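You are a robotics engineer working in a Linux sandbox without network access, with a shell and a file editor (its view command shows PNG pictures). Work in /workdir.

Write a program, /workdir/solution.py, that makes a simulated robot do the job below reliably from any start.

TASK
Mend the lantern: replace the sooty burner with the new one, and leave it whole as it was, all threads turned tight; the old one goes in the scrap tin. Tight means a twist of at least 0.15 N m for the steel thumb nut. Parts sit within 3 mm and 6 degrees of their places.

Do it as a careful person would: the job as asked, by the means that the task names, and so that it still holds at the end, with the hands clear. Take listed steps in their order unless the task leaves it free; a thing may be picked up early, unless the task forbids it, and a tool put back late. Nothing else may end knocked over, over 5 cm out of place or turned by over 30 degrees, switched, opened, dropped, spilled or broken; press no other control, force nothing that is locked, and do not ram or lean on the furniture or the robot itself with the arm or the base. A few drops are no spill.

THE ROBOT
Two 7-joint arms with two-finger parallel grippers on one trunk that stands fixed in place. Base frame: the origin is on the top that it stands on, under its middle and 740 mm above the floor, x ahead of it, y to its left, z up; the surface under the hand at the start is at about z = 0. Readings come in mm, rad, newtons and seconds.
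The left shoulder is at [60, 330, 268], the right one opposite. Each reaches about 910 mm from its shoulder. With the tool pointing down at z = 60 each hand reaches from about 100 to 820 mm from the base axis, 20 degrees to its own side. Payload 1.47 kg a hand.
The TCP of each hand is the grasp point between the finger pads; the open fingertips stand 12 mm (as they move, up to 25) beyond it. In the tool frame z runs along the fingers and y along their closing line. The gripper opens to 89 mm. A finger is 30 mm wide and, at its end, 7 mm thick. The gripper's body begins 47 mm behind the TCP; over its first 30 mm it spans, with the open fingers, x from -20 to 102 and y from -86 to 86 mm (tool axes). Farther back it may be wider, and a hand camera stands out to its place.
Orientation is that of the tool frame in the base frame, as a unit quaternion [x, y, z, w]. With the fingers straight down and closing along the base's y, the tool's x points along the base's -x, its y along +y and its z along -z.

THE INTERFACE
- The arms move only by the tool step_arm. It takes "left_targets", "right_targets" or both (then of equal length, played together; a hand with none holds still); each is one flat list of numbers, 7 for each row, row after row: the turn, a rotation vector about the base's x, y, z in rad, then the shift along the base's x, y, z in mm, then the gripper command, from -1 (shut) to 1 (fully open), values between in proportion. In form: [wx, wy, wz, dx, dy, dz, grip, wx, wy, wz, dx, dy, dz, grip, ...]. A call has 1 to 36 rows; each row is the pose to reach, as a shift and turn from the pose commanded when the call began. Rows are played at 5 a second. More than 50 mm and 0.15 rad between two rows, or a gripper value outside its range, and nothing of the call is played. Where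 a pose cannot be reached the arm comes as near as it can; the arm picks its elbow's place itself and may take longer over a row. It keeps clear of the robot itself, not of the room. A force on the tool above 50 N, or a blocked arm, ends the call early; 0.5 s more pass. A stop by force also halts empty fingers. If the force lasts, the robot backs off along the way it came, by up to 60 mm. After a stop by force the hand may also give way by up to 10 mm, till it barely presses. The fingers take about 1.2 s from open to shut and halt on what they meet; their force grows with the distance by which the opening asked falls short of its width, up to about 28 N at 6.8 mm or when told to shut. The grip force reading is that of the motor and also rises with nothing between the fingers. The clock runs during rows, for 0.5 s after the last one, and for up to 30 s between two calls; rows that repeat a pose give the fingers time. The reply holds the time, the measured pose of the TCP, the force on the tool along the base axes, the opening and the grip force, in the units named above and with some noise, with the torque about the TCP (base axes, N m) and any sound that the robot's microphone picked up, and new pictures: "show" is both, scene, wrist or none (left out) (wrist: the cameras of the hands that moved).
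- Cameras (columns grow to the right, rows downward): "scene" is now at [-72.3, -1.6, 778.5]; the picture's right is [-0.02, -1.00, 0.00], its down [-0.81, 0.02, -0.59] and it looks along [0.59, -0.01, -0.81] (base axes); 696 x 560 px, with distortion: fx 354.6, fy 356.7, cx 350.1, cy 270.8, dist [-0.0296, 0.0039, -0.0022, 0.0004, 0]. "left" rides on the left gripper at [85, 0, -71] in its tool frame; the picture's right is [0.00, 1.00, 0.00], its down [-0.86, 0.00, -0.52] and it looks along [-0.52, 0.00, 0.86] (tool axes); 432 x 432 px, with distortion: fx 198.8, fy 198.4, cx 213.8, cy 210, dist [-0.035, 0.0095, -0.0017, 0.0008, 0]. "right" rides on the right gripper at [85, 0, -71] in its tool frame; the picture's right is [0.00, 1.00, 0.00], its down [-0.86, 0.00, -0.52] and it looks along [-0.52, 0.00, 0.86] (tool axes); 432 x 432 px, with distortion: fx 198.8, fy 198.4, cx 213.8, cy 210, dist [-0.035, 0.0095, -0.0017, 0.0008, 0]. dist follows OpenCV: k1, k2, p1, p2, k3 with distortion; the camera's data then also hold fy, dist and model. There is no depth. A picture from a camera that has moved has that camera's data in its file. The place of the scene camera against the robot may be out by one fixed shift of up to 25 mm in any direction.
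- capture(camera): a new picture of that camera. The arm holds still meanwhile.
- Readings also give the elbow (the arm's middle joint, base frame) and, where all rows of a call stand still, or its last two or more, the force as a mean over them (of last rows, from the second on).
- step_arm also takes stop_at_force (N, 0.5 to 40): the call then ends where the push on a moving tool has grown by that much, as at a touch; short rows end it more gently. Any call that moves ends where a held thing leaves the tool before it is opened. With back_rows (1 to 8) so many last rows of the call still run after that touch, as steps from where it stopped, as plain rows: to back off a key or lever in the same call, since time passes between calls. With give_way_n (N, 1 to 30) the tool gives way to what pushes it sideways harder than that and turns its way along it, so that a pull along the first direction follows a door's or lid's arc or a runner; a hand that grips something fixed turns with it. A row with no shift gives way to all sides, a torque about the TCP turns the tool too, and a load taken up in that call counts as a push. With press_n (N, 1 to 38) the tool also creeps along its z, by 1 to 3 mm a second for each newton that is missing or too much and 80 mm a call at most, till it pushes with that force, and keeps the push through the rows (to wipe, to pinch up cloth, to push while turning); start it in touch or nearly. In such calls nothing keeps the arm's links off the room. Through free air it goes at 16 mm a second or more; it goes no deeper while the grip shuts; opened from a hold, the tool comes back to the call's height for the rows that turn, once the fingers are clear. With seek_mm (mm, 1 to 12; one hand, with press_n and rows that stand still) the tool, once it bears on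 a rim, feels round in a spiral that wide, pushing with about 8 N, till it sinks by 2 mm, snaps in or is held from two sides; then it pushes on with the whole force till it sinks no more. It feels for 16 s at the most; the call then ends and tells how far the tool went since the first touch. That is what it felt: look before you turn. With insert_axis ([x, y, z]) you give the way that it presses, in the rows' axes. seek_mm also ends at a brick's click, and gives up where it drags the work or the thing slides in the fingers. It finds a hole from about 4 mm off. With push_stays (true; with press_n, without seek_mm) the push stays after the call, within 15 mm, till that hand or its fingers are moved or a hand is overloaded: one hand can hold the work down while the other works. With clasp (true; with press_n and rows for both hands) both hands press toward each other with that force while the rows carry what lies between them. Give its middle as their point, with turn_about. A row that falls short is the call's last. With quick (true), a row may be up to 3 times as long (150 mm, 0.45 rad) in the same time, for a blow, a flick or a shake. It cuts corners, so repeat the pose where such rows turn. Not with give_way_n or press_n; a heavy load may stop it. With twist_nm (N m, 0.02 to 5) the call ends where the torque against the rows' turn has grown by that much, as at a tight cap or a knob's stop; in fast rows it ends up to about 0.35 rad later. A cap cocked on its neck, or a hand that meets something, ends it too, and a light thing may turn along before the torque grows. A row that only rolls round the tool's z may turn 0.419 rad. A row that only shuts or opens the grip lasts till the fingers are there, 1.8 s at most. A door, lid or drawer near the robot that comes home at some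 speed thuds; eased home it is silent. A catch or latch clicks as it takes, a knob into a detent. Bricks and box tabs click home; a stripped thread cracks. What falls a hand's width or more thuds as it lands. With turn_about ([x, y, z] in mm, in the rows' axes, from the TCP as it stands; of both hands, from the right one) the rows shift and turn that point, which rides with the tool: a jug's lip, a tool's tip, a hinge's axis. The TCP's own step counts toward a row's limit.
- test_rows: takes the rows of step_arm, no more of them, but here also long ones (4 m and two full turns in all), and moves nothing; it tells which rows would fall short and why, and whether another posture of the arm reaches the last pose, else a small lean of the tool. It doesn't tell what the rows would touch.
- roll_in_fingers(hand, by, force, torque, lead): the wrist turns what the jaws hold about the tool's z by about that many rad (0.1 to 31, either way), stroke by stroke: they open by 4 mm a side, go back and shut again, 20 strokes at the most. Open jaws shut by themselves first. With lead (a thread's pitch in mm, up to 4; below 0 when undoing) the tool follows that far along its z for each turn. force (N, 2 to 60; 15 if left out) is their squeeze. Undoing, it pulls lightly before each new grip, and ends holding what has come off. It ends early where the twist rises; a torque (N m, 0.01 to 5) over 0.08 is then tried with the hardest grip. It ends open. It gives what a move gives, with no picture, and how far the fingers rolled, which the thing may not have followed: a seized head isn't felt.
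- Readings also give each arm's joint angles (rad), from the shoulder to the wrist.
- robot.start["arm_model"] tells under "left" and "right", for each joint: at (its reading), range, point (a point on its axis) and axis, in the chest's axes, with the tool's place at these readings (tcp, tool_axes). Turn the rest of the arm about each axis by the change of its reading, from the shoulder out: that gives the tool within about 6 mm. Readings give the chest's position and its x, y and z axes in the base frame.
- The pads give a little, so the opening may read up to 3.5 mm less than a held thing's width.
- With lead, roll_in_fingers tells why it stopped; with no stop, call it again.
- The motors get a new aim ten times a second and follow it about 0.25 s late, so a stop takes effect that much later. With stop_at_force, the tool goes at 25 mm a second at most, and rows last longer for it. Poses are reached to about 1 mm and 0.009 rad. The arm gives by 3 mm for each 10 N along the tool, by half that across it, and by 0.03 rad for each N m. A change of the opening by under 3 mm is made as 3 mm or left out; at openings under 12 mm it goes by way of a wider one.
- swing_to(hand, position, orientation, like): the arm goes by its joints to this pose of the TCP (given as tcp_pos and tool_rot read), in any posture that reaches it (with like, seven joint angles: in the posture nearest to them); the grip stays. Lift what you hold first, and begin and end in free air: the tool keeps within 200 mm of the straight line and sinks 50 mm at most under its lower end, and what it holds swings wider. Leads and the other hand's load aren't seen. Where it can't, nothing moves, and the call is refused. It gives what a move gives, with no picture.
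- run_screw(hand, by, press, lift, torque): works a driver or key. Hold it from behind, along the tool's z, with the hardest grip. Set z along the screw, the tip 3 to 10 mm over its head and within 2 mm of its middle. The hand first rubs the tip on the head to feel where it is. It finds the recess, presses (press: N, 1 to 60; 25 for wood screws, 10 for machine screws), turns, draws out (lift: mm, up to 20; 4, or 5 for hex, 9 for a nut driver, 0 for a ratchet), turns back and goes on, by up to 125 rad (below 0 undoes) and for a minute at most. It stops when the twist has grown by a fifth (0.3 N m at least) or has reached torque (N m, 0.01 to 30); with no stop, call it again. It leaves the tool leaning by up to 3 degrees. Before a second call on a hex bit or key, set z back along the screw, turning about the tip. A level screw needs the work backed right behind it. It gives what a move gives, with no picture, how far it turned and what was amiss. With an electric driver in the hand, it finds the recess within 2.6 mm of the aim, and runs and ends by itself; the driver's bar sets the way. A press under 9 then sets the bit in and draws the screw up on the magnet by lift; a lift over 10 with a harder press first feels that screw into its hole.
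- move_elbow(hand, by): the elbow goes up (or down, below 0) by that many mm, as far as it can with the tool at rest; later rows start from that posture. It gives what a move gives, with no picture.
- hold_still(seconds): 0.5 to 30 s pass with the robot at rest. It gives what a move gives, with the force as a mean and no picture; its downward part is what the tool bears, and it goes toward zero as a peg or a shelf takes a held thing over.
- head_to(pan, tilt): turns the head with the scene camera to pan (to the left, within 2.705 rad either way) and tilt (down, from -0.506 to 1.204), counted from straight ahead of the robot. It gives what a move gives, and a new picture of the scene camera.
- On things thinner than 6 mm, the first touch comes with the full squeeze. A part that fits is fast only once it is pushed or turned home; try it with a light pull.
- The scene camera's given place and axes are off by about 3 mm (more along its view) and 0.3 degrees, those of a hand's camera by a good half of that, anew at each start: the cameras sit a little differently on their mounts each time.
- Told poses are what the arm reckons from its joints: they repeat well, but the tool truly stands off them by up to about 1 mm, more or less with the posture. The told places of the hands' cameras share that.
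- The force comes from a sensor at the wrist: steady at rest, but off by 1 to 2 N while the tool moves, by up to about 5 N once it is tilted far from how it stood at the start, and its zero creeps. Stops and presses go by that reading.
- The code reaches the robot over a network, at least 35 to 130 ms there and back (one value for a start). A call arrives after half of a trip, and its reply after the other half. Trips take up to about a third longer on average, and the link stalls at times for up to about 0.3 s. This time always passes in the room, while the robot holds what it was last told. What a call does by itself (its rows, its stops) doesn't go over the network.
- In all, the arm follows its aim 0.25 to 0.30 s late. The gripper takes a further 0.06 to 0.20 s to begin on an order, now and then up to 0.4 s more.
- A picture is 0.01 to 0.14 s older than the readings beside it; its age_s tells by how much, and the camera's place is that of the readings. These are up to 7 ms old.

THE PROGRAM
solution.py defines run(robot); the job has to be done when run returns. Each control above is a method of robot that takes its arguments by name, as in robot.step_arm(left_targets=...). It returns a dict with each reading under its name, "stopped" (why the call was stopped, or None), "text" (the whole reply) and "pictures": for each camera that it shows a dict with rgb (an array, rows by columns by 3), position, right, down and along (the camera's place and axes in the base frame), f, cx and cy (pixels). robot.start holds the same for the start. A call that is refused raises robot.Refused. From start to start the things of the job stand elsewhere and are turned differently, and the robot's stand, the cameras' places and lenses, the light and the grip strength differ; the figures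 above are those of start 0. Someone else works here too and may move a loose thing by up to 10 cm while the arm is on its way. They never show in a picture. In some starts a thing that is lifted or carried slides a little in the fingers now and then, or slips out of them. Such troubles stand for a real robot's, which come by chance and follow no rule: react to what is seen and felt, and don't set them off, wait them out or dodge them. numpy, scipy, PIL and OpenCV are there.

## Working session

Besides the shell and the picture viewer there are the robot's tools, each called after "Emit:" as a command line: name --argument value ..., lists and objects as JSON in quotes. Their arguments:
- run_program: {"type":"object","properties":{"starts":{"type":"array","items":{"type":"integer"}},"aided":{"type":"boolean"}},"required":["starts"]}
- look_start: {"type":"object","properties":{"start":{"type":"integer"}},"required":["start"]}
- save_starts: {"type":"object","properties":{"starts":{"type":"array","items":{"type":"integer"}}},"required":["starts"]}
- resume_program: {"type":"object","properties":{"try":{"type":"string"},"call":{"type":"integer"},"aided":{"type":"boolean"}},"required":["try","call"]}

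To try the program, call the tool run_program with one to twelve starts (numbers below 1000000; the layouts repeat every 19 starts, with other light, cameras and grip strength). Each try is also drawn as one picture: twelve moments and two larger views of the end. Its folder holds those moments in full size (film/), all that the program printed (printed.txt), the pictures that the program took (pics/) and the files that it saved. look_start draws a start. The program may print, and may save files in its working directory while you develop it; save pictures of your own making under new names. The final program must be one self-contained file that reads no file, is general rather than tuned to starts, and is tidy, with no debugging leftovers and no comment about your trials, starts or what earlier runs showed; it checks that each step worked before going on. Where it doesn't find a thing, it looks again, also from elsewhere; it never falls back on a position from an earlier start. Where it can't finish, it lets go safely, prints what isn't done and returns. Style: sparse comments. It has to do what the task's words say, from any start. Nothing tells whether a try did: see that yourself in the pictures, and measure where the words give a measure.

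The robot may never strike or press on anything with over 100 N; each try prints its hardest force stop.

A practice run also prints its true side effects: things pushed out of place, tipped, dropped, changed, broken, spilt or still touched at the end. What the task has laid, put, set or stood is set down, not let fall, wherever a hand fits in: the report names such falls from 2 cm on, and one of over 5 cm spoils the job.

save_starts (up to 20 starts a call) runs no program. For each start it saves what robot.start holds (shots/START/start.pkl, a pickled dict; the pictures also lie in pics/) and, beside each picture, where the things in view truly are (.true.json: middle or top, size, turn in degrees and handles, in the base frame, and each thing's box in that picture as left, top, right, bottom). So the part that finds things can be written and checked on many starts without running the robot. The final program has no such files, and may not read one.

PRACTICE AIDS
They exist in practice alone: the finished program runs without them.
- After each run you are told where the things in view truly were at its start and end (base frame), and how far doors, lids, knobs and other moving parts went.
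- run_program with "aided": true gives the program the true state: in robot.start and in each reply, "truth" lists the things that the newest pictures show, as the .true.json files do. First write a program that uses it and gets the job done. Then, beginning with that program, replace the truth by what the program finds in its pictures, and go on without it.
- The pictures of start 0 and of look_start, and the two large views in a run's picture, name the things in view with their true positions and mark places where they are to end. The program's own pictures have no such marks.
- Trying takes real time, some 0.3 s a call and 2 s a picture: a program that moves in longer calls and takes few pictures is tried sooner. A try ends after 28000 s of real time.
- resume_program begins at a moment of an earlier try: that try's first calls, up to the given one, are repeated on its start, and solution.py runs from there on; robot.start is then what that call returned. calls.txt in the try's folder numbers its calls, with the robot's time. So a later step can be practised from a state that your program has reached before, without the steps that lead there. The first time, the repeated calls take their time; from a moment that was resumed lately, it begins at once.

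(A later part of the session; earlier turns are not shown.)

```bash
cd /workdir; cat src/60_planner.py
```

```text
# ---------------------------------------------------------------- planning

STROKE = 90 * DEG
SWIVELS = (0.0, 0.45, -0.45)
LIFT = 36                   # of a part over the table


@dataclass
class Way:
    """How a hand gets at a thing: it is empty at poses[0], holds it at poses[1], and is clear with it at poses[-1]."""
    side: str
    poses: np.ndarray
    joints: np.ndarray
    cost: float
    hold: Hold = None


class Planner:
    def __init__(self, arms, table):
        self.arms, self.table, self.worker = arms, table, None
        self.dead_ends = []         # (side, tool pose) to which no route was found
        self.taken = []             # points on the table at which a part could not be set down
        self.bumps = {side: np.zeros((0, 7)) for side in HANDS}     # postures in which an arm was stopped

    def clearance(self, side, joints, ends=finger_balls(WIDE), ignore=(), now=False):
        """For rows of joint angles, the room to spare beyond the safety margins.

        For a swing now, the other arm counts as it stands; for slow work later, it is taken to make way.
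        """
        own = body(side, joints, ends)
        link = np.append(BALL_LINK, np.full(len(ends), 8))
        moving, is_end, is_arm = own[:, link > 1], link[link > 1] == 8, link[link > 1] < 7
        centres, radii = moving[..., :3], moving[..., 3]
        things = [thing.balls_at(thing.place) for thing in self.table.things
                  if thing not in ignore and not (thing.lost and thing.place[2, 3] > 5)]
        other = body(OTHER[side], self.arms[OTHER[side]].joints)[0, :None if now else sum(BALL_LINK < 2)]
        room, wall_margin = self.table.room, max(40 - 3 * len(self.dead_ends), 25)
        if now:
            wall_margin = min(wall_margin, room.from_walls(self.arms[side].balls[sum(BALL_LINK < 2):]).min() - 10)
        over = np.maximum(centres[..., 2] - Room.CLUTTER_HEIGHT, 0)
        may_graze = is_end & (not now)
        spare = np.min([apart(moving, other) - 20,
                        apart(moving, TRUNK) - 8,
                        apart(moving, np.vstack([NO_BALLS, *things])) - np.where(may_graze, -3, 5),
                        room.from_walls(moving) - wall_margin,
                        np.hypot(on_grid(room.free, centres), over) - radii - np.where(may_graze, -15, 12),
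                        np.where(is_end, 1e3, 4 * (centres[..., 2] - radii - np.where(is_arm, 20, 3)))], 0)
        hand, root = own[:, link > 4, None], own[:, None, link < 3]
        folded = norm(hand[..., :3] - root[..., :3]) - hand[..., 3] - root[..., 3] - 12
        bumped = 300 * cdist(np.atleast_2d(joints)[:, :4], self.bumps[side][:, :4]).min(1, initial=9) - 90
        return np.min([spare.min(1), folded.min((1, 2)), bumped], 0)

    def risk(self, side, joints):
        """For rows of joint angles, a cost for coming near a wall with the upper part of the arm."""
        own = body(side, joints)
        near = (70 - self.table.room.from_walls(own)) * (own[..., 2] > Room.CLUTTER_HEIGHT)
        return (near.max(1).clip(0) / 15) ** 2

    def follow(self, side, paths, opening=WIDE, ignore=(), loads=None):
        """The best Way along each path of tool poses, or None; `loads` must be clear at the paths' ends."""
        paths = np.array(paths)
        best = [None] * len(paths)
        cramp = max(200 - self.table.room.from_walls(np.array([*FOOT[side], 0, 0])), 0)
        for swivel in SWIVELS if len(paths) else ():
            joints, valid = postures(side, paths, swivel)
            joints = joints.reshape(len(paths), -1, 7)
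            usable = np.flatnonzero(valid.reshape(len(paths), -1).all(1) & (np.ptp(joints, axis=1).max(1) < 2.6))
            if not len(usable):
                continue
            rows = joints[usable].reshape(-1, 7)
            spares = self.clearance(side, rows, finger_balls(opening), ignore).reshape(len(usable), -1).min(1)
            for k, spare, risk in zip(usable, spares, self.risk(side, rows).reshape(len(usable), -1).max(1)):
                slack = np.minimum(joints[k] - LOWEST, HIGHEST - joints[k]).min()
                crowding = max(260 - norm(paths[k, -1, :2, 3] - FOOT[OTHER[side]]), 0)
                cost = (max(40 - spare, 0) + 25 * risk + 60 * max(0.35 - slack, 0) + 0.3 * crowding + cramp
                        + 30 * abs(swivel) + 2 * abs(joints[k, 0, 6]))
                cost += 150 * sum(side == tried and min(gap(T, end) for T in paths[k]) < 40
                                  for tried, end in self.dead_ends)
                if spare < 0 or best[k] and best[k].cost < cost:
                    continue
                if loads is None or self.clearance(side, joints[k, -1], *loads[k])[0] > 0:
                    best[k] = Way(side, paths[k], joints[k], cost)
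        return best

    def ways(self, side, thing, place, seated, hold):
        """For each grip that has one, the best Way to take the thing from that place or put it there."""
        base, paths, owners = self.table.lantern.place, [], []
        in_tin = int(gap(self.table.tin.place, place) < 50)
        for k, grip in enumerate(hold.grips):
            tool = place @ grip
            height, angle = tool[2, 3] - base[2, 3], wrap(2 * (yaw_of(tool) - yaw_of(base))) / 2
            if not seated:
                options = [[backed(tool, 48), tool, raised(tool, lift / 2), raised(tool, lift)]
                           for lift in (LIFT, LIFT + 32)[in_tin:]]
            elif thing.shape is NUT:
                high = raised(tool, 256 - height)
                options = [[spun(high, -STROKE / 2), tool, spun(tool, -STROKE), high]]
                options *= int(abs(angle - STROKE / 2) < 0.1)
            elif not thing.yaws[0] * DEG <= abs(angle) + 1e-6 <= thing.yaws[1] * DEG:
                options = []
            elif thing.shape is GLOBE:
                lifted = raised(tool, 46)
                options = [[raised(tool, 56), tool, lifted, out]
                           for out in (pose(95 * base[:3, 1]) @ lifted, pose(-95 * base[:3, 1]) @ lifted,
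                                       raised(tool, 140))]
            else:
                high = raised(tool, grip[2, 3] + 196 - height)
                options = [[high, tool, between(tool, high, 0.5), high]]
            paths += options
            owners += [k] * len(options)
        ignore = [thing, *self.table.assembly] if seated else [thing]
        ignore += [self.table.tin] * in_tin
        loads = [(thing.balls_at(inverse(hold.grips[k])), set(ignore) - {self.table.lantern}) for k in owners]
        found = {}
        for k, way in zip(owners, self.follow(side, paths, hold.opening, ignore, loads)):
            if way:
                way.cost += 0.4 * (way.poses[-1] - way.poses[1])[2, 3]
                way.hold = replace(hold, grips=[hold.grips[k]])
                found[k] = way if k not in found or way.cost < found[k].cost else found[k]
        return found

    def effort(self, way):
        return 3 * abs(way.joints[0] - self.arms[way.side].joints).max() + 60 * (way.side != self.worker)

    def transfer(self, thing, start, seated, goals, into_seat):
        """The best (pick, put, goal) for moving a thing from start to one of the goals, earlier ones preferred."""
        picks = {side: self.ways(side, thing, start, seated, thing.hold) for side in HANDS}
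        plans = []
        for rank, goal in enumerate(goals):
            if any(rank > found + 5 and cost < 220 or rank > found + 30 for found, cost, _ in plans):
                break
            for side, options in picks.items():
                takes = list(options.values())
                hold = replace(thing.hold, grips=[take.hold.grips[0] for take in takes])
                for k, put in self.ways(side, thing, goal, into_seat, hold).items():
                    swing = abs(put.joints[-1] - takes[k].joints[-1]).max()
                    plans.append((rank, takes[k].cost + put.cost + self.effort(takes[k]) + 4 * swing + 3 * rank,
                                  (takes[k], put, goal)))
        return min(plans, key=lambda plan: plan[1])[2] if plans else None

    def stopover(self, thing, spots, goals, into_seat):
        """The best transfer to one of the spots, there to change the grip or the hand on the way to a goal."""
        options = []
        for spot in spots:
            first = len(options) < 8 and self.transfer(thing, thing.place, thing.seated, [spot], False)
            second = first and self.transfer(thing, spot, False, goals, into_seat)
            if second:
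                options.append((sum(way.cost for way in first[:2] + second[:2]), first))
        return min(options, key=lambda option: option[0])[1] if options else None

    def turnings(self, thing, place):
        """Triples of a pick by the waist, a lean for putting down, and the tilt that this takes away; the best first."""
        tilt, options = tilt_of(place), []
        for side in HANDS:
            for pick, lean in product(self.ways(side, thing, place, False, thing.waist_hold(place)).values(), LEANS):
                gain = tilt - tilt_of(downward(0, 0, 0, 0, lean) @ inverse(pick.hold.grips[0]))
                askew = np.arcsin(abs(pick.hold.grips[0][2, 1]).clip(0, 1))
                if abs(gain) < DEG or askew < 0.2 and gain > (75 if thing.round else 85) * DEG:
                    strain = abs(lean) / 2 + np.sin(2 * askew) / 2 - tilt_of(pick.poses[1]) - 3 * gain
                    options.append((strain / DEG + 0.5 * (pick.cost + self.effort(pick)), (pick, lean, gain)))
        return [option for _, option in sorted(options, key=lambda option: option[0])]

    def rescue(self, thing):
        """The best (pick, put, goal) that turns a thing toward upright, or else brings it to where that can be done."""
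        lantern = self.table.lantern
        for pick, lean, gain in self.turnings(thing, thing.place):
            grip, plans = pick.hold.grips[0], []
            corners = [(x, 0, fingertip(pick.hold.width)) for x in (-15, 15)]
            points = self.spots(thing, (thing.place + lantern.place)[:3, 3] / 2, [pick.side], 150)
            for point, yaw in product(points[norm(points - thing.place[:2, 3]) > 50][:28:4], np.arange(8) * np.pi / 4):
                goal = downward(0, 0, 0, yaw, lean) @ inverse(grip)
                goal = thing.grounded(pose((*(point - goal[:2, 3]), 0)) @ goal)
                goal = raised(goal, max(-apply(goal @ grip, corners)[:, 2].min(), 0))
                plans += [(put.cost + 4 * abs(put.joints[-1] - pick.joints[-1]).sum(), put, goal)
                          for put in self.ways(pick.side, thing, goal, False, pick.hold).values()]
            for _, put, goal in sorted(plans, key=lambda plan: plan[0]):
                if gain > DEG or not thing.toppled or any(later > DEG for *_, later in self.turnings(thing, goal)[:1]):
                    return pick, put, goal
        return None

    def sweep(self, thing):
        """The best Way for the shut fingers to push a thing that no grip gets at into the open, or None."""
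        bulk, paths, gains = thing.balls_at(thing.place), [], []
        for out, length in product(np.c_[circle(24), np.zeros(24)], (50, 100, 150)):
            room = np.minimum(*self.room_at(bulk[0, :2] + np.linspace(0, length, 12)[:, None] * out[:2], thing))
            behind = ((bulk[:, :3] - bulk[0, :3]) @ out - bulk[:, 3]).min()
            if room.min() < min(room[0] - 3, thing.radius + 8):
                continue
            for (turn, half), lean in product(((90, 8), (-90, 8), (0, 15), (180, 15)), (-0.5, 0, 0.5)):
                start = low_tool(bulk[0, :3] + (behind - half - 3) * out, np.arctan2(out[1], out[0]) + turn * DEG,
                                 lean, SHUT)[0]
                end = pose((length + 6) * out) @ start
                if start[:3, 2] @ out > -0.1:
                    paths.append([backed(start, 48), start, between(start, end, 0.5), end, backed(end, 48)])
                    gains.append(room[-1] - 0.3 * length - 2 * half)
        ways = [(0.3 * (way.cost + self.effort(way)) - gain, replace(way, hold=Hold([], SHUT, SHUT)))
                for side in HANDS for gain, way in zip(gains, self.follow(side, paths, SHUT, [thing])) if way]
        return min(ways, key=lambda option: option[0])[1] if ways else None

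    def room_at(self, points, thing):
        """How far points on the table are from all that stands on it but the thing, and from its edge."""
        spare = np.minimum(on_grid(self.table.room.free, points), norm(points) - 110)
        for point, radius in [*product(FOOT.values(), [110]), *product(self.taken, [40])]:
            spare = np.minimum(spare, norm(points - point) - radius)
        for other in self.table.things:
            if other is not thing and not other.seated:
                bulk = other.balls_at(other.place)
                spare = np.minimum(spare, (cdist(points, bulk[:, :2]) - bulk[:, 3]).min(1))
        return spare, on_grid(self.table.room.margin, points)

    def spots(self, thing, near, sides=HANDS, elbow_room=85):
        """Free points on the table for a thing, the handiest first."""
        points = GRID[::7, ::7].reshape(-1, 2)
        spare, edge = np.array(self.room_at(points, thing)) - (norm(thing.bulk[:, :2]) + thing.bulk[:, 3]).max()
        strain = np.array([np.maximum(abs(norm(points - FOOT[side]) - 460) - 160, 0) for side in sides]).min(0)
        cost = (norm(points - near[:2]) + 4 * np.maximum(elbow_room - spare, 0) + 2 * np.maximum(170 - edge, 0)
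                + 3 * strain)
        free = (spare > 25) & (edge > 50) & (strain < 90)
        return points[free][np.argsort(cost[free])]

    def route(self, side, goal):
        """Postures to pass on the way to the goal, or None."""
        arm = self.arms[side]
        start, others = arm.joints, (arm.ends, [arm.load], True)
        both = np.array([start, goal])
        needed = min(self.clearance(side, both, *others).min() - 2, 8)
        floor = min(np.subtract(*body(side, both, arm.ends)[:, sum(BALL_LINK < 7):, 2:].T).min() - 12, 45)
        weights = np.array([1, 1.5, 0.5, 1.5, 0.3, 0.3, 0.3])

        def toll(a, b):
            """The cost of a swing for each unit of its length; 0 where it is not clear."""
            line = np.linspace(a, b, 3 + int((abs(b - a) * (25, 25, 15, 20, 10, 10, 5)).max()))
            hand = body(side, line, arm.ends)[:, sum(BALL_LINK < 7):]
            clear = (hand[..., 2] - hand[..., 3]).min() > floor and self.clearance(side, line, *others).min() > needed
            return 1 + self.risk(side, line).mean() if clear else 0

        if 0 < toll(start, goal) < 1.3:
            return [goal]
        nodes = self.waypoints(side, start, goal)
        nodes = np.vstack([both, nodes[self.clearance(side, nodes, *others) > needed]])
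        lengths, risks = cdist(nodes * weights, nodes * weights) + 0.15, self.risk(side, nodes)
        costs, checked = lengths * (1 + (risks + risks[:, None]) / 2), set()
        doubts = list(product((0, 1), range(len(nodes))))
        for _ in range(600):
            for a, b in doubts:
                costs[a, b] = costs[b, a] = lengths[a, b] * toll(nodes[a], nodes[b])
                checked |= {(a, b), (b, a)}
            onward, chain = dijkstra(costs, indices=1, return_predecessors=True)[1], [0]
            while onward[chain[-1]] >= 0:
                chain.append(onward[chain[-1]])
            doubts = [pair for pair in zip(chain, chain[1:]) if pair not in checked]
            if not doubts:
                return list(nodes[chain[1:]]) or None
        return None

    def waypoints(self, side, start, goal):
        """Postures around the straight way, with the hand nearer, farther and higher."""
        tools = [tool_at(side, joints) for joints in np.linspace(start, goal, 5)]
        low, nodes = max(tools[0][2, 3], tools[-1][2, 3]), []
        for tool, joints in product(tools, (start, goal)):
            out = tool[:2, 3] - FOOT[side]
            lattice = [downward(*(FOOT[side] + out * reach / norm(out)), height, np.arctan2(out[1], out[0]))
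                       for reach in (norm(out), 190, 240, 400, 560) for height in (low, low + 50, low + 130, 400, 480)]
            options, valid = postures(side, lattice, joints[2])
            options[:, 6] = joints[6]
            nodes.append(options[valid])
        return np.vstack(nodes)

    def rests(self, side, busy):
        """Postures in which the arm is clear of the room and of the busy balls, the best first."""
        tools = [downward(*(FOOT[side] + reach * out), 390, np.arctan2(out[1], out[0]))
                 for reach in (240, 320, 440) for out in circle(24)]
        joints = np.vstack([rows[valid] for rows, valid in (postures(side, tools, swivel) for swivel in SWIVELS)])
        room = apart(body(side, joints)[:, sum(BALL_LINK < 2):], busy).min(1)
        spare, here = self.clearance(side, joints, now=True), self.arms[side].joints
        risks = self.risk(side, np.linspace(here, joints, 8).reshape(-1, 7)).reshape(8, -1)
        score = (np.minimum(room, 150) + 3 * np.minimum(room, 40) + 3 * np.minimum(spare, 25)
                 - 30 * (joints[:, 0] + joints[:, 2] + 0.4) ** 2 - 60 * abs(joints[:, 2])
                 - 40 * (abs(joints - here).max(1) > 0.1) - 60 * risks[-1] - 20 * risks.max(0))
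        usable = (spare > 0) & (room > 10)
        return joints[usable][np.argsort(-score[usable])]

    def viewpoints(self, point, height):
        """Ways to poses from which a hand's camera sees the point, the handiest first."""
        ways = []
        for side, back in product(HANDS, (20, 100)):
            tools = [[downward(*(point[:2] - back * out), height, np.arctan2(out[1], out[0]))] for out in circle(12)]
            ways += [(way.cost + self.effort(way) + back / 5, way) for way in self.follow(side, tools) if way]
        return [way for _, way in sorted(ways, key=lambda option: option[0])]

    def awkwardness(self, place):
        """How hard it is for the better arm to get at all parts of a lantern that stands there, and that arm."""
        here, costs = self.table.lantern.place, []
        self.table.set_lantern(place)
        for side in HANDS:
            worst = 0.0
            for part in self.table.seated:
                if worst < np.inf:
                    ways = self.ways(side, part, part.place, True, part.hold).values()
                    worst = max(worst, min([way.cost - 0.4 * (way.poses[-1] - way.poses[1])[2, 3] for way in ways],
                                           default=np.inf))
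            costs.append((worst, side))
        self.table.set_lantern(here)
        return min(costs)

    def haul(self, goal):
        """The best Way to carry the whole lantern in a straight line to the goal, or None."""
        start, hold, whole = self.table.lantern.place, self.table.lantern.hold, self.table.assembly
        line = np.linspace(start[:2, 3], goal[:2, 3], 12)
        fixed = np.min([on_grid(self.table.room.free, line), norm(line) - 60, norm(line - (45, 0)) - 30,
                        norm(line - (-80, 0)) - 30, *[norm(line - foot) - 65 for foot in FOOT.values()]], 0)
        low = np.vstack([thing.balls_at(thing.place) for thing in self.table.things if thing not in whole])
        loose = (cdist(line, low[:, :2]) - low[:, 3]).min(1)
        if fixed.min() < min(fixed[[0, -1]].min() - 2, 85) or loose[-1] < 72:
            return None
        lift = 14 if loose.min() > min(loose[[0, -1]].min() - 2, 82) else 58
        paths = [[backed(start @ grip, 62), start @ grip,
                  *[raised(between(start, goal, share), lift) @ grip for share in (0, 0.5, 1)],
                  goal @ grip, backed(goal @ grip, 62)] for grip in hold.grips]
        ways = [way for side in HANDS for way in self.follow(side, paths, hold.opening, whole) if way]
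        for way in ways:
            way.cost += lift + 0.6 * (np.pi - tilt_of(way.poses[1])) / DEG
            way.hold = hold
        return min(ways, key=lambda way: way.cost + self.effort(way), default=None)

    def tightness(self, points):
        """A cost for too little room around the lantern to pick up a part that falls there."""
        room = self.table.room
        posts = np.min([norm(points - post) for post in (*FOOT.values(), (0, 0))], 0)
        return 0.4 * sum(np.maximum(wish - has, 0) for wish, has in (
            (290, on_grid(room.free, points)), (300, on_grid(room.margin, points)), (300, posts)))

    def workplace(self):
        """Where the lantern is best worked on, if not where it stands."""
        lantern, here = self.table.lantern, self.table.lantern.place
        best, best_cost = None, self.awkwardness(here)[0] + self.tightness(here[None, :2, 3])[0] - 25
        points = self.spots(lantern, here[:3, 3])
        floors = self.tightness(points) + 0.03 * norm(points - here[:2, 3])
        for k in np.argsort(floors)[:60]:
            if floors[k] > best_cost:
                break
            goal = standing(*points[k], here[2, 3], yaw_of(here))
            cost = floors[k] + self.awkwardness(goal)[0]
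            way = cost < best_cost and self.haul(goal)
            if way and cost + 0.3 * way.cost < best_cost:
                best, best_cost = goal, cost + 0.3 * way.cost
        return best
```

```bash
cd /workdir; cat src/70_handling.py src/80_job.py
```

```text
# ---------------------------------------------------------------- handling

LEAD = 0.25                 # a nut's travel in one stroke
NUT_OPENING = 28.5
TIGHT, TIGHT_ENOUGH = 0.21, 0.175
MISSES = np.array(list(product(np.arange(-4, 4.1, 0.25), repeat=2)))


class Handler:
    def __init__(self, robot, table):
        self.arms = {side: Arm(robot, side) for side in HANDS}
        self.table = table
        self.eyes, self.planner = Eyes(robot, self.arms, table), Planner(self.arms, table)
        self.close_in = None        # while a hand is among the things: its arm, its opening and the poses of its way

    # -- getting about

    def travel(self, arm, goal):
        route = self.planner.route(arm.side, goal)
        for via in route or ():
            count = int(np.ceil((abs(via - arm.joints) / (0.9, 1, 1, 1.2, 2, 2, 9)).max()))
            stages = np.linspace(arm.joints, via, count + 1)
            for before, joints in zip(stages, stages[1:]):
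                failure = arm.swing(joints)
                if failure and failure != "refused":
                    self.planner.bumps[arm.side] = np.vstack([self.planner.bumps[arm.side], arm.joints])
                    arm.swing(before)
                if failure:
                    return False
        return route is not None

    def park(self, arm, busy):
        return any(abs(joints - arm.joints).max() < 0.1 or self.travel(arm, joints)
                   for joints in self.planner.rests(arm.side, busy)[:3])

    def clear_the_view(self):
        points = [(500, 0, 0), *[thing.place[:3, 3] for thing in self.table.things]]
        sight_lines = balls(*[(point, (-70, 0, 780), 40) for point in points]) - (0, 0, 0, 130)
        for arm in self.arms.values():
            self.park(arm, sight_lines)

    def go(self, way, end=0, later=()):
        """Bring the hand to one end of its way, with the other arm clear of it."""
        arm, other = self.arms[way.side], self.arms[OTHER[way.side]]
        sweep = np.linspace(arm.joints, way.joints[end], 6)
        for attempt, joints in enumerate(([*sweep, *later], sweep, sweep[3:], [])):
            busy = body(way.side, np.vstack([way.joints, *joints])).reshape(-1, 4)
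            if not len(joints):
                self.park(arm, other.balls)
            if attempt or apart(other.balls[sum(BALL_LINK < 2):], busy).min() < 60:
                self.park(other, busy)
            if apart(other.balls, busy).min() > 5 and self.travel(arm, way.joints[end]):
                arm.glide(way.poses[end])
                return arm
        self.planner.dead_ends.append((way.side, way.poses[end]))
        raise Trouble(f"there is no free way for the {way.side} arm")

    def back_off(self):
        """Leave the things by the way that the hand came, with its load if it has one."""
        if self.close_in:
            (arm, opening, poses), self.close_in = self.close_in, None
            if not arm.load:
                arm.set_opening(opening)
            first, *others = poses[2:] if arm.load else poses[:1]
            rise = max((first - arm.aim)[2, 3], 0)
            clear = raised(arm.aim, rise) if arm.load else backed(arm.aim, -rise / arm.aim[2, 2])
            if gap(clear, arm.aim) > 25:
                arm.glide(between(arm.aim, clear, 20 / gap(clear, arm.aim)), 4 if arm.load else 7)
            for goal in (clear, *[T for T in others if T[2, 3] > clear[2, 3] - 2]):
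                arm.glide(goal, 15, rest=1)

    # -- looking

    def look(self, arm, thing):
        view = self.eyes.hand_view(arm)
        if arm.load:
            self.eyes.check_grip(arm, view)
        if thing and thing.seated:
            self.eyes.confirm(self.table.lantern, [view])
        if thing:
            self.eyes.confirm(thing, [view])
        return view

    def views_of(self, point, height, sides=HANDS):
        """Yield (arm, view) of a point from one side after another."""
        yaws = []
        for way in self.planner.viewpoints(point, height):
            yaw = yaw_of(way.poses[0])
            if way.side in sides and all(abs(wrap(yaw - used)) > 1.4 for used in yaws):
                yaws.append(yaw)
                arm = self.go(way)
                if not arm.load:
                    arm.set_opening(WIDE)
                yield arm, self.eyes.hand_view(arm)

    def views_around(self, point, height, count=3, sides=HANDS):
        return [view for _, view in islice(self.views_of(point, height, sides), count)]

    def likely_points(self, thing):
        last = thing.place[:2, 3]
        yield last
        self.clear_the_view()
        yield from self.eyes.patches(thing, self.eyes.head_views(), (150, 0), 1000)
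        yield from (point for point in last + 280 * circle(6) if on_grid(self.table.room.margin, point) > 0)

    def is_back_in_seat(self, part):
        lantern = self.table.lantern
        *aside, above = (part.place - lantern.place @ part.seat)[:3, 3]
        if norm(aside) > 60 or above < -5:
            return False
        views = self.views_around((lantern.place @ part.seat)[:2, 3], 262)
        self.eyes.confirm(lantern, views)
        return self.eyes.find_seated(part, views)

    def locate(self, thing):
        if thing.toppled and self.is_back_in_seat(thing):
            return
        tried = []
        for point in self.likely_points(thing):
            views = []
            for _, view in islice(self.views_of(point, 290), 3):
                views.append(view)
                if self.eyes.find(thing, views, point):
                    return
            for patch in self.eyes.patches(thing, views, point, 450)[:2] if views and thing.rests else ():
                if all(norm(patch - other) > 30 for other in tried):
                    tried.append(patch)
                    thing.place = standing(*patch, 0, yaw_of(thing.place))
                    close = self.views_around(patch, thing.bulk[:, 2:].sum(1).max() + 45, 4)
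                    if self.eyes.find_fallen(thing, close or views):
                        return
        raise Trouble(f"the {thing.name} is not to be found")

    def calibrate(self, arm):
        views = self.views_around(self.table.lantern.place[:2, 3], 262, 3, [arm.side])
        if views:
            self.eyes.confirm(self.table.lantern, views)
            self.eyes.calibrate_hand(views)
        arm.calibrated = True

    # -- taking and putting

    def reach(self, thing, way, later=()):
        """Bring the open fingers round the thing, as it is seen on arriving. Returns the arm and its way's poses."""
        expected = thing.place
        arm = self.go(way, 0, later)
        arm.set_opening(way.hold.opening)
        self.look(arm, thing)
        if self.table.home is None:
            self.table.home = self.table.lantern.place
        poses = thing.place @ inverse(expected) @ way.poses
        self.close_in = arm, way.hold.opening, poses
        arm.glide(poses[0])
        arm.ease(backed(poses[0], -gap(poses[0], poses[1])))
        return arm, poses

    @staticmethod
    def pinch(arm, thing, hold):
        arm.set_opening(SHUT)
        if abs(arm.width - hold.width) > hold.doubt:
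            if thing.rests and not thing.fast:
                thing.drop()
            thing.lost = not thing.seated
            raise Trouble(f"the fingers did not close on the {thing.name}")

    def take(self, thing, way, later):
        arm, _ = self.reach(thing, way, later)
        if thing.seated and thing.shape is NUT:
            # A nut that has merely fallen onto its thread locks when it is turned back.
            if not thing.fast:
                self.screw_on(arm, thing)
            self.unscrew(arm, thing)
        self.lift(arm, thing, way.hold)

    def lift(self, arm, thing, hold):
        self.pinch(arm, thing, hold)
        arm.load, arm.hold, arm.grip = thing, hold, inverse(thing.place) @ arm.tool
        thing.seated = thing.fast = False
        arm.ease(raised(arm.aim, max(thing.depth + 4, 8)), 2)
        self.back_off()

    def put(self, way, goal, holder):
        """Set the load down on the table, or into the holder: the lantern or the tin."""
        expected = holder.place if holder else np.eye(4)
        arm = self.go(way, -1)
        thing = arm.load
        self.look(arm, holder)
        shift = holder.place @ inverse(expected) if holder else np.eye(4)
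        goal, poses = shift @ goal, shift @ way.poses
        self.close_in = arm, way.hold.opening, poses
        for above in poses[:1:-1]:
            if above[2, 3] - poses[1][2, 3] > LIFT + 5:
                arm.glide(above @ inverse(poses[1]) @ goal @ arm.grip, 15)
        if holder is self.table.lantern:
            goal = raised(goal, THREAD * (thing.shape is NUT))
            self.insert(arm, inverse(holder.place) @ goal)
        else:
            self.lower(arm, goal)
        thing.place = standing(*thing.place[:2, 3], goal[2, 3], yaw_of(thing.place))
        arm.load, thing.seated = None, holder is self.table.lantern
        if thing.seated and thing.shape is NUT:
            self.screw_on(arm, thing)
        thing.fast, thing.lost = thing.seated, thing.toppled
        self.back_off()
        if thing.lost:
            self.locate(thing)
        else:
            self.look(arm, thing)

    def lower(self, arm, goal):
        if not arm.glide(raised(goal @ arm.grip, 8), 5, stop_at_force=4) and gap(arm.load.place, goal) > 14:
            self.planner.taken.append(goal[:2, 3])
            raise Trouble(f"the {arm.load.name} met something")
        if arm.glide(raised(goal @ arm.grip, -8), 1.5, stop_at_force=2):
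            raise Trouble(f"the {arm.load.name} found nothing to stand on")

    def sweep(self, thing):
        way = not thing.seated and self.planner.sweep(thing)
        if not way:
            raise Trouble(f"neither hand can get at the {thing.name}")
        arm, poses = self.reach(thing, way)
        thing.drop()
        thing.place = poses[3] @ inverse(poses[1]) @ thing.place
        arm.ease(poses[3])
        self.back_off()
        self.locate(thing)

    def let_go(self, arm):
        """Lower the load onto whatever is under it."""
        thing, above = arm.load, arm.aim
        arm.glide(raised(above, -above[2, 3]), 5, stop_at_force=2)
        arm.load = None
        thing.drop()
        arm.set_opening(arm.hold.opening)
        arm.glide(raised(above, 20), 7)

    def insert(self, arm, seat):
        """Lower the load into its seat. Where it meets the rim, lift it and try the next likeliest point."""
        thing, lantern = arm.load, self.table.lantern
        chance = (1 + (norm(MISSES) / 1.4) ** 2) ** -2
        fits = 1 / (1 + (cdist(MISSES, MISSES) / thing.play) ** 4)
        arm.ease(raised(lantern.place @ seat @ arm.grip, thing.depth + 5))
        for _ in range(20):
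            self.look(arm, lantern)
            goal = lantern.place @ seat
            tool = pose((*MISSES[np.argmax(fits @ chance)], 0)) @ goal @ arm.grip
            arm.glide(raised(tool, thing.depth + 3.5), 2)
            if arm.glide(raised(tool, -5), thing.play, stop_at_force=2 if thing.shape is NUT else 3):
                break
            *miss, height = (thing.place - goal)[:3, 3]
            if height < 2.6:
                return
            chance *= 1 - 0.97 / (1 + (norm(MISSES - miss) / thing.play) ** 6)
            arm.glide(raised(arm.aim, max(thing.depth - height, 0) + 3.5), 2, rest=1)
        raise Trouble(f"the {thing.name} does not go into its seat")

    def haul(self, goal):
        """Carry the whole lantern by its cap, just clear of the table."""
        lantern, way = self.table.lantern, self.planner.haul(goal)
        if not way:
            raise Trouble("there is no free way for the lantern")
        arm, poses = self.reach(lantern, way)
        self.pinch(arm, lantern, way.hold)
        grip = inverse(lantern.place) @ arm.tool
        try:
            arm.glide(poses[2], 3)
            arm.glide(poses[-3], 12, 0.06, rest=1)
        finally:
            self.table.set_lantern(standing(*(arm.tool @ inverse(grip))[:2, 3], 0, yaw_of(arm.tool @ inverse(grip))))
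            lantern.lost = True
            if arm.width > way.hold.width - 5:
                arm.glide(raised(lantern.place @ grip, 12), 5)
                arm.glide(raised(lantern.place @ grip, -3), 1.5, stop_at_force=6)
        self.back_off()
        self.look(arm, lantern)

    # -- the thumb nuts

    def stroke_ends(self, arm):
        """The tool's poses at the ends of the quarter turn that the hood leaves room for, the clockwise one last."""
        middle = spun(arm.aim, -wrap(2 * (yaw_of(arm.aim) - yaw_of(self.table.lantern.place))) / 2)
        return [downward(*middle[:2, 3], 0, yaw_of(middle) + half) for half in (STROKE / 2, -STROKE / 2)]

    def regrip(self, arm, nut, tool):
        rows = [(T, NUT_OPENING) for T in (arm.aim, *arm.line(tool, turn=0.4))]
        arm.play([*rows, (tool, SHUT)])
        self.pinch(arm, nut, nut.hold)

    def unscrew(self, arm, nut):
        """Turn the nut until a light pull lifts it off its stud."""
        end, start = self.stroke_ends(arm)
        for stroke in range(40):
            height = nut.place[2, 3] + 30
            self.regrip(arm, nut, raised(start, height))
            if not arm.glide(raised(end, height + 0.75), turn=0.4 if stroke else 0.06, twist_nm=0.1) and not stroke:
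                self.wrench(arm, nut, raised(start, height), 1)
            nut.fast, rise = False, min(nut.place[2, 3] - nut.seat[2, 3] + LEAD, THREAD)
            nut.place = raised(nut.place, nut.seat[2, 3] + rise - nut.place[2, 3])
            if stroke == 19:
                # Seen as it will be seen when it goes back on, the nut shows where to aim for the stud.
                self.look(arm, nut)
                nut.seat[:2, 3] = (inverse(self.table.lantern.place) @ nut.place)[:2, 3]
            if rise == THREAD and arm.glide(raised(arm.aim, 7), 1, stop_at_force=2):
                nut.place = standing(*(arm.tool[:3, 3] - 30.3 * UP), yaw_of(nut.place))
                return
        raise Trouble(f"the {nut.name} does not come off")

    def screw_on(self, arm, nut):
        start, end = self.stroke_ends(arm)
        for stroke in range(40):
            height = nut.place[2, 3] + 30
            rise = nut.place[2, 3] - nut.seat[2, 3]
            self.regrip(arm, nut, raised(start, height))
            free = arm.glide(raised(end, height - 0.75), turn=0.4 if rise > 0.6 else 0.06, twist_nm=0.08)
            nut.place = raised(nut.place, -min(LEAD, rise))
            if not free and self.wrench(arm, nut, raised(start, height), -1) > TIGHT_ENOUGH:
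                nut.fast = rise < 2
                break
        if not nut.fast:
            self.unscrew(arm, nut)
            self.lift(arm, nut, nut.hold)
            raise Trouble(f"the {nut.name} did not come tight on the hood")
        nut.place = raised(nut.place, nut.seat[2, 3] - nut.place[2, 3])

    def fasten(self, nut):
        """Screw on a nut that is on its stud already."""
        ways = [way for side in HANDS for way in self.planner.ways(side, nut, nut.place, True, nut.hold).values()]
        if not ways:
            raise Trouble(f"neither hand can get at the {nut.name}")
        arm, _ = self.reach(nut, min(ways, key=lambda way: way.cost + self.planner.effort(way)))
        self.screw_on(arm, nut)
        self.back_off()

    def wrench(self, arm, nut, start, sense):
        """Turn the nut hard by its flats, pressing the lantern down so that it stays.

        Returns the twist that was reached at least twice.
        """
        widths = {}
        for angle in (30 * DEG, 15 * DEG, 0):
            self.regrip(arm, nut, spun(start, sense * angle))
            widths[angle] = arm.width
        arm.set_opening(NUT_OPENING)
        unloaded, twists, press = arm.rest(), [0.0], 0.0
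        self.regrip(arm, nut, raised(spun(start, sense * min(widths, key=widths.get)), 0.5))
        arm.glide(raised(arm.aim, -1))
        for step in range(8):
            sink = min(0.6 * (int(press < 4) - int(press > 7)), arm.aim[2, 3] - start[2, 3] + 3.2)
            arm.glide(raised(spun(arm.aim, sense * 3 * DEG), -sink))
            press, twist = arm.strain - unloaded
            twists.append(-sense * twist)
            if sorted(twists)[-2] > TIGHT if sense < 0 else step > 2 and max(twists[-2:]) < 0.06:
                break
        return sorted(twists)[-2]


# ---------------------------------------------------------------- the job

class Job:
    RETRIES = 6

    def __init__(self, robot):
        self.robot, self.table = robot, Table()
        self.handler = Handler(robot, self.table)
        self.arms, self.eyes, self.planner = self.handler.arms, self.handler.eyes, self.handler.planner
        self.start_balls = np.vstack([arm.balls for arm in self.arms.values()])
        self.start_views = [self.eyes.start_view(arm) for arm in self.arms.values()]
        self.head_views = []

    def steps(self):
        table = self.table
        return [("find the lantern, the new burner and the scrap tin", self.survey),
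                ("bring the lantern within easy reach", self.bring_near),
                *[(f"take off the {part.name}", partial(self.take_off, part))
                  for part in (*table.nuts, table.hood, table.globe)],
                ("put the sooty burner in the scrap tin", self.scrap),
                *[(f"fit the {part.name}", partial(self.fit, part))
                  for part in (table.new, table.globe, table.hood, *table.nuts)],
                ("stand the lantern where it stood", self.put_back),
                ("move the hands clear", self.handler.clear_the_view)]

    def map_table(self):
        """Place the things that are still unknown by their colours, and map the room around them."""
        table, views = self.table, self.head_views + self.start_views
        table.room = None
        for thing in (table.lantern, table.new, table.tin):
            if thing.place is None or thing.lost:
                for point in self.eyes.patches(thing, views, (150, 0), 800)[:1]:
                    self.eyes.settle(thing, standing(*point))
                    thing.lost = True
        screens = [thing.wrapped(25) for thing in table.things]
        table.room = Room([view.behind(screens) for view in views], self.start_balls)

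    def survey(self):
        table = self.table
        if not self.head_views:
            self.head_views += self.eyes.head_views()
            self.map_table()
        self.handler.clear_the_view()
        self.head_views += self.eyes.head_views((-1.0, 0.0, 1.0))
        self.map_table()
        for thing in (table.lantern, table.new, table.tin):
            if thing.place is None:
                self.eyes.settle(thing, standing(300, 0))
                thing.lost = True
            if thing.lost:
                self.handler.locate(thing)
        self.eyes.calibrate_head(self.head_views)
        self.map_table()

    def bring_near(self):
        goal = self.planner.workplace()
        if goal is not None:
            self.handler.haul(goal)
        cost, self.planner.worker = self.planner.awkwardness(self.table.lantern.place)
        if cost == np.inf:
            raise Trouble("neither hand can work on the lantern where it stands")

    def is_home(self):
        place, home = self.table.lantern.place, self.table.home
        return gap(place, home) < 25 and norm(turn_between(place, home)) < 15 * DEG

    def put_back(self):
        if not self.is_home():
            self.handler.haul(self.table.home)
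        if not self.is_home():
            raise Trouble("the lantern did not arrive")

    def spots(self, part, sides=HANDS):
        return [standing(*point, 0, yaw_of(part.place) + turn)
                for point in self.planner.spots(part, self.table.lantern.place[:3, 3], sides)[:30]
                for turn in (0, np.pi / 2)]

    def detour(self, part, goals, into_seat):
        """A move after which the part is easier to bring to one of the goals, or None."""
        plan = not part.toppled and self.planner.stopover(part, self.spots(part), goals, into_seat)
        return plan or not part.seated and self.planner.rescue(part)

    def move(self, part, goals, holder=None):
        """Bring the part to one of the goals, by way of the table where one grip won't do."""
        into_seat = holder is self.table.lantern
        for _ in range(10):
            direct = not part.toppled and self.planner.transfer(part, part.place, part.seated, goals(), into_seat)
            plan = direct or self.detour(part, goals(), into_seat)
            if not plan:
                self.handler.sweep(part)
                continue
            pick, put, goal = plan
            if (part.seated or direct and into_seat) and not self.arms[pick.side].calibrated:
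                self.handler.calibrate(self.arms[pick.side])
                continue
            self.handler.take(part, pick, put.joints)
            self.handler.put(put, goal, holder if direct else None)
            if direct:
                return
        raise Trouble(f"neither hand can move the {part.name}")

    def take_off(self, part):
        if part.seated:
            self.move(part, lambda: self.spots(part, [self.planner.worker]))

    def scrap(self):
        old, tin = self.table.old, self.table.tin
        if old.seated or (abs(apply(inverse(tin.place) @ old.place, old.bulk[0, :3])[:2]) > (38, 28)).any():
            self.move(old, lambda: [tin.place @ standing(0, 0, 4, turn) @ standing(0, 5)
                                    for turn in np.arange(0, 360, 45) * DEG], tin)

    def fit(self, part):
        lantern = self.table.lantern
        turns = np.arange(0, 360, 45) * DEG if part.shape is NUT else (0,)
        if part.seated and not part.fast and part.shape is NUT:
            self.handler.fasten(part)
        elif part.seated and not part.fast:
            self.take_off(part)
            part.lost = True
            self.handler.locate(part)
        if not part.fast:
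            self.move(part, lambda: [spun(lantern.place @ part.seat, turn) for turn in turns], lantern)

    def set_down(self):
        self.handler.back_off()
        for arm in self.arms.values():
            for spot in self.spots(arm.load, [arm.side]) if arm.load else ():
                ways = self.planner.ways(arm.side, arm.load, spot, False, replace(arm.hold, grips=[arm.grip]))
                if ways:
                    self.handler.put(ways[0], spot, None)
                    break
        self.let_go()

    def let_go(self):
        for arm in self.arms.values():
            if arm.load:
                self.handler.let_go(arm)

    def recover(self):
        """Get the hand clear, find what is lost and set down what is held."""
        self.handler.back_off()
        for step in (self.find_lost, self.set_down, self.find_lost):
            step()

    def find_lost(self):
        for thing in self.table.things:
            if thing.lost:
                self.handler.locate(thing)

    def succeeds(self, name, *steps):
        try:
            for step in steps:
                step()
        except (Trouble, self.robot.Refused) as trouble:
            print(f"While trying to {name}: {trouble}")
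            return False
        return True

    def attempt(self, name, step):
        return self.succeeds(name, step) or any(self.succeeds(name, self.recover, step) for _ in range(self.RETRIES))

    def work(self):
        steps = self.steps()
        while steps and self.attempt(*steps[0]):
            del steps[0]
        if steps:
            for step in (self.set_down, self.let_go, self.handler.clear_the_view):
                self.succeeds("let go safely", step)
            print("Not done:", "; ".join(name for name, _ in steps))
        else:
            print("The lantern is mended.")


def run(robot):
    Job(robot).work()
```

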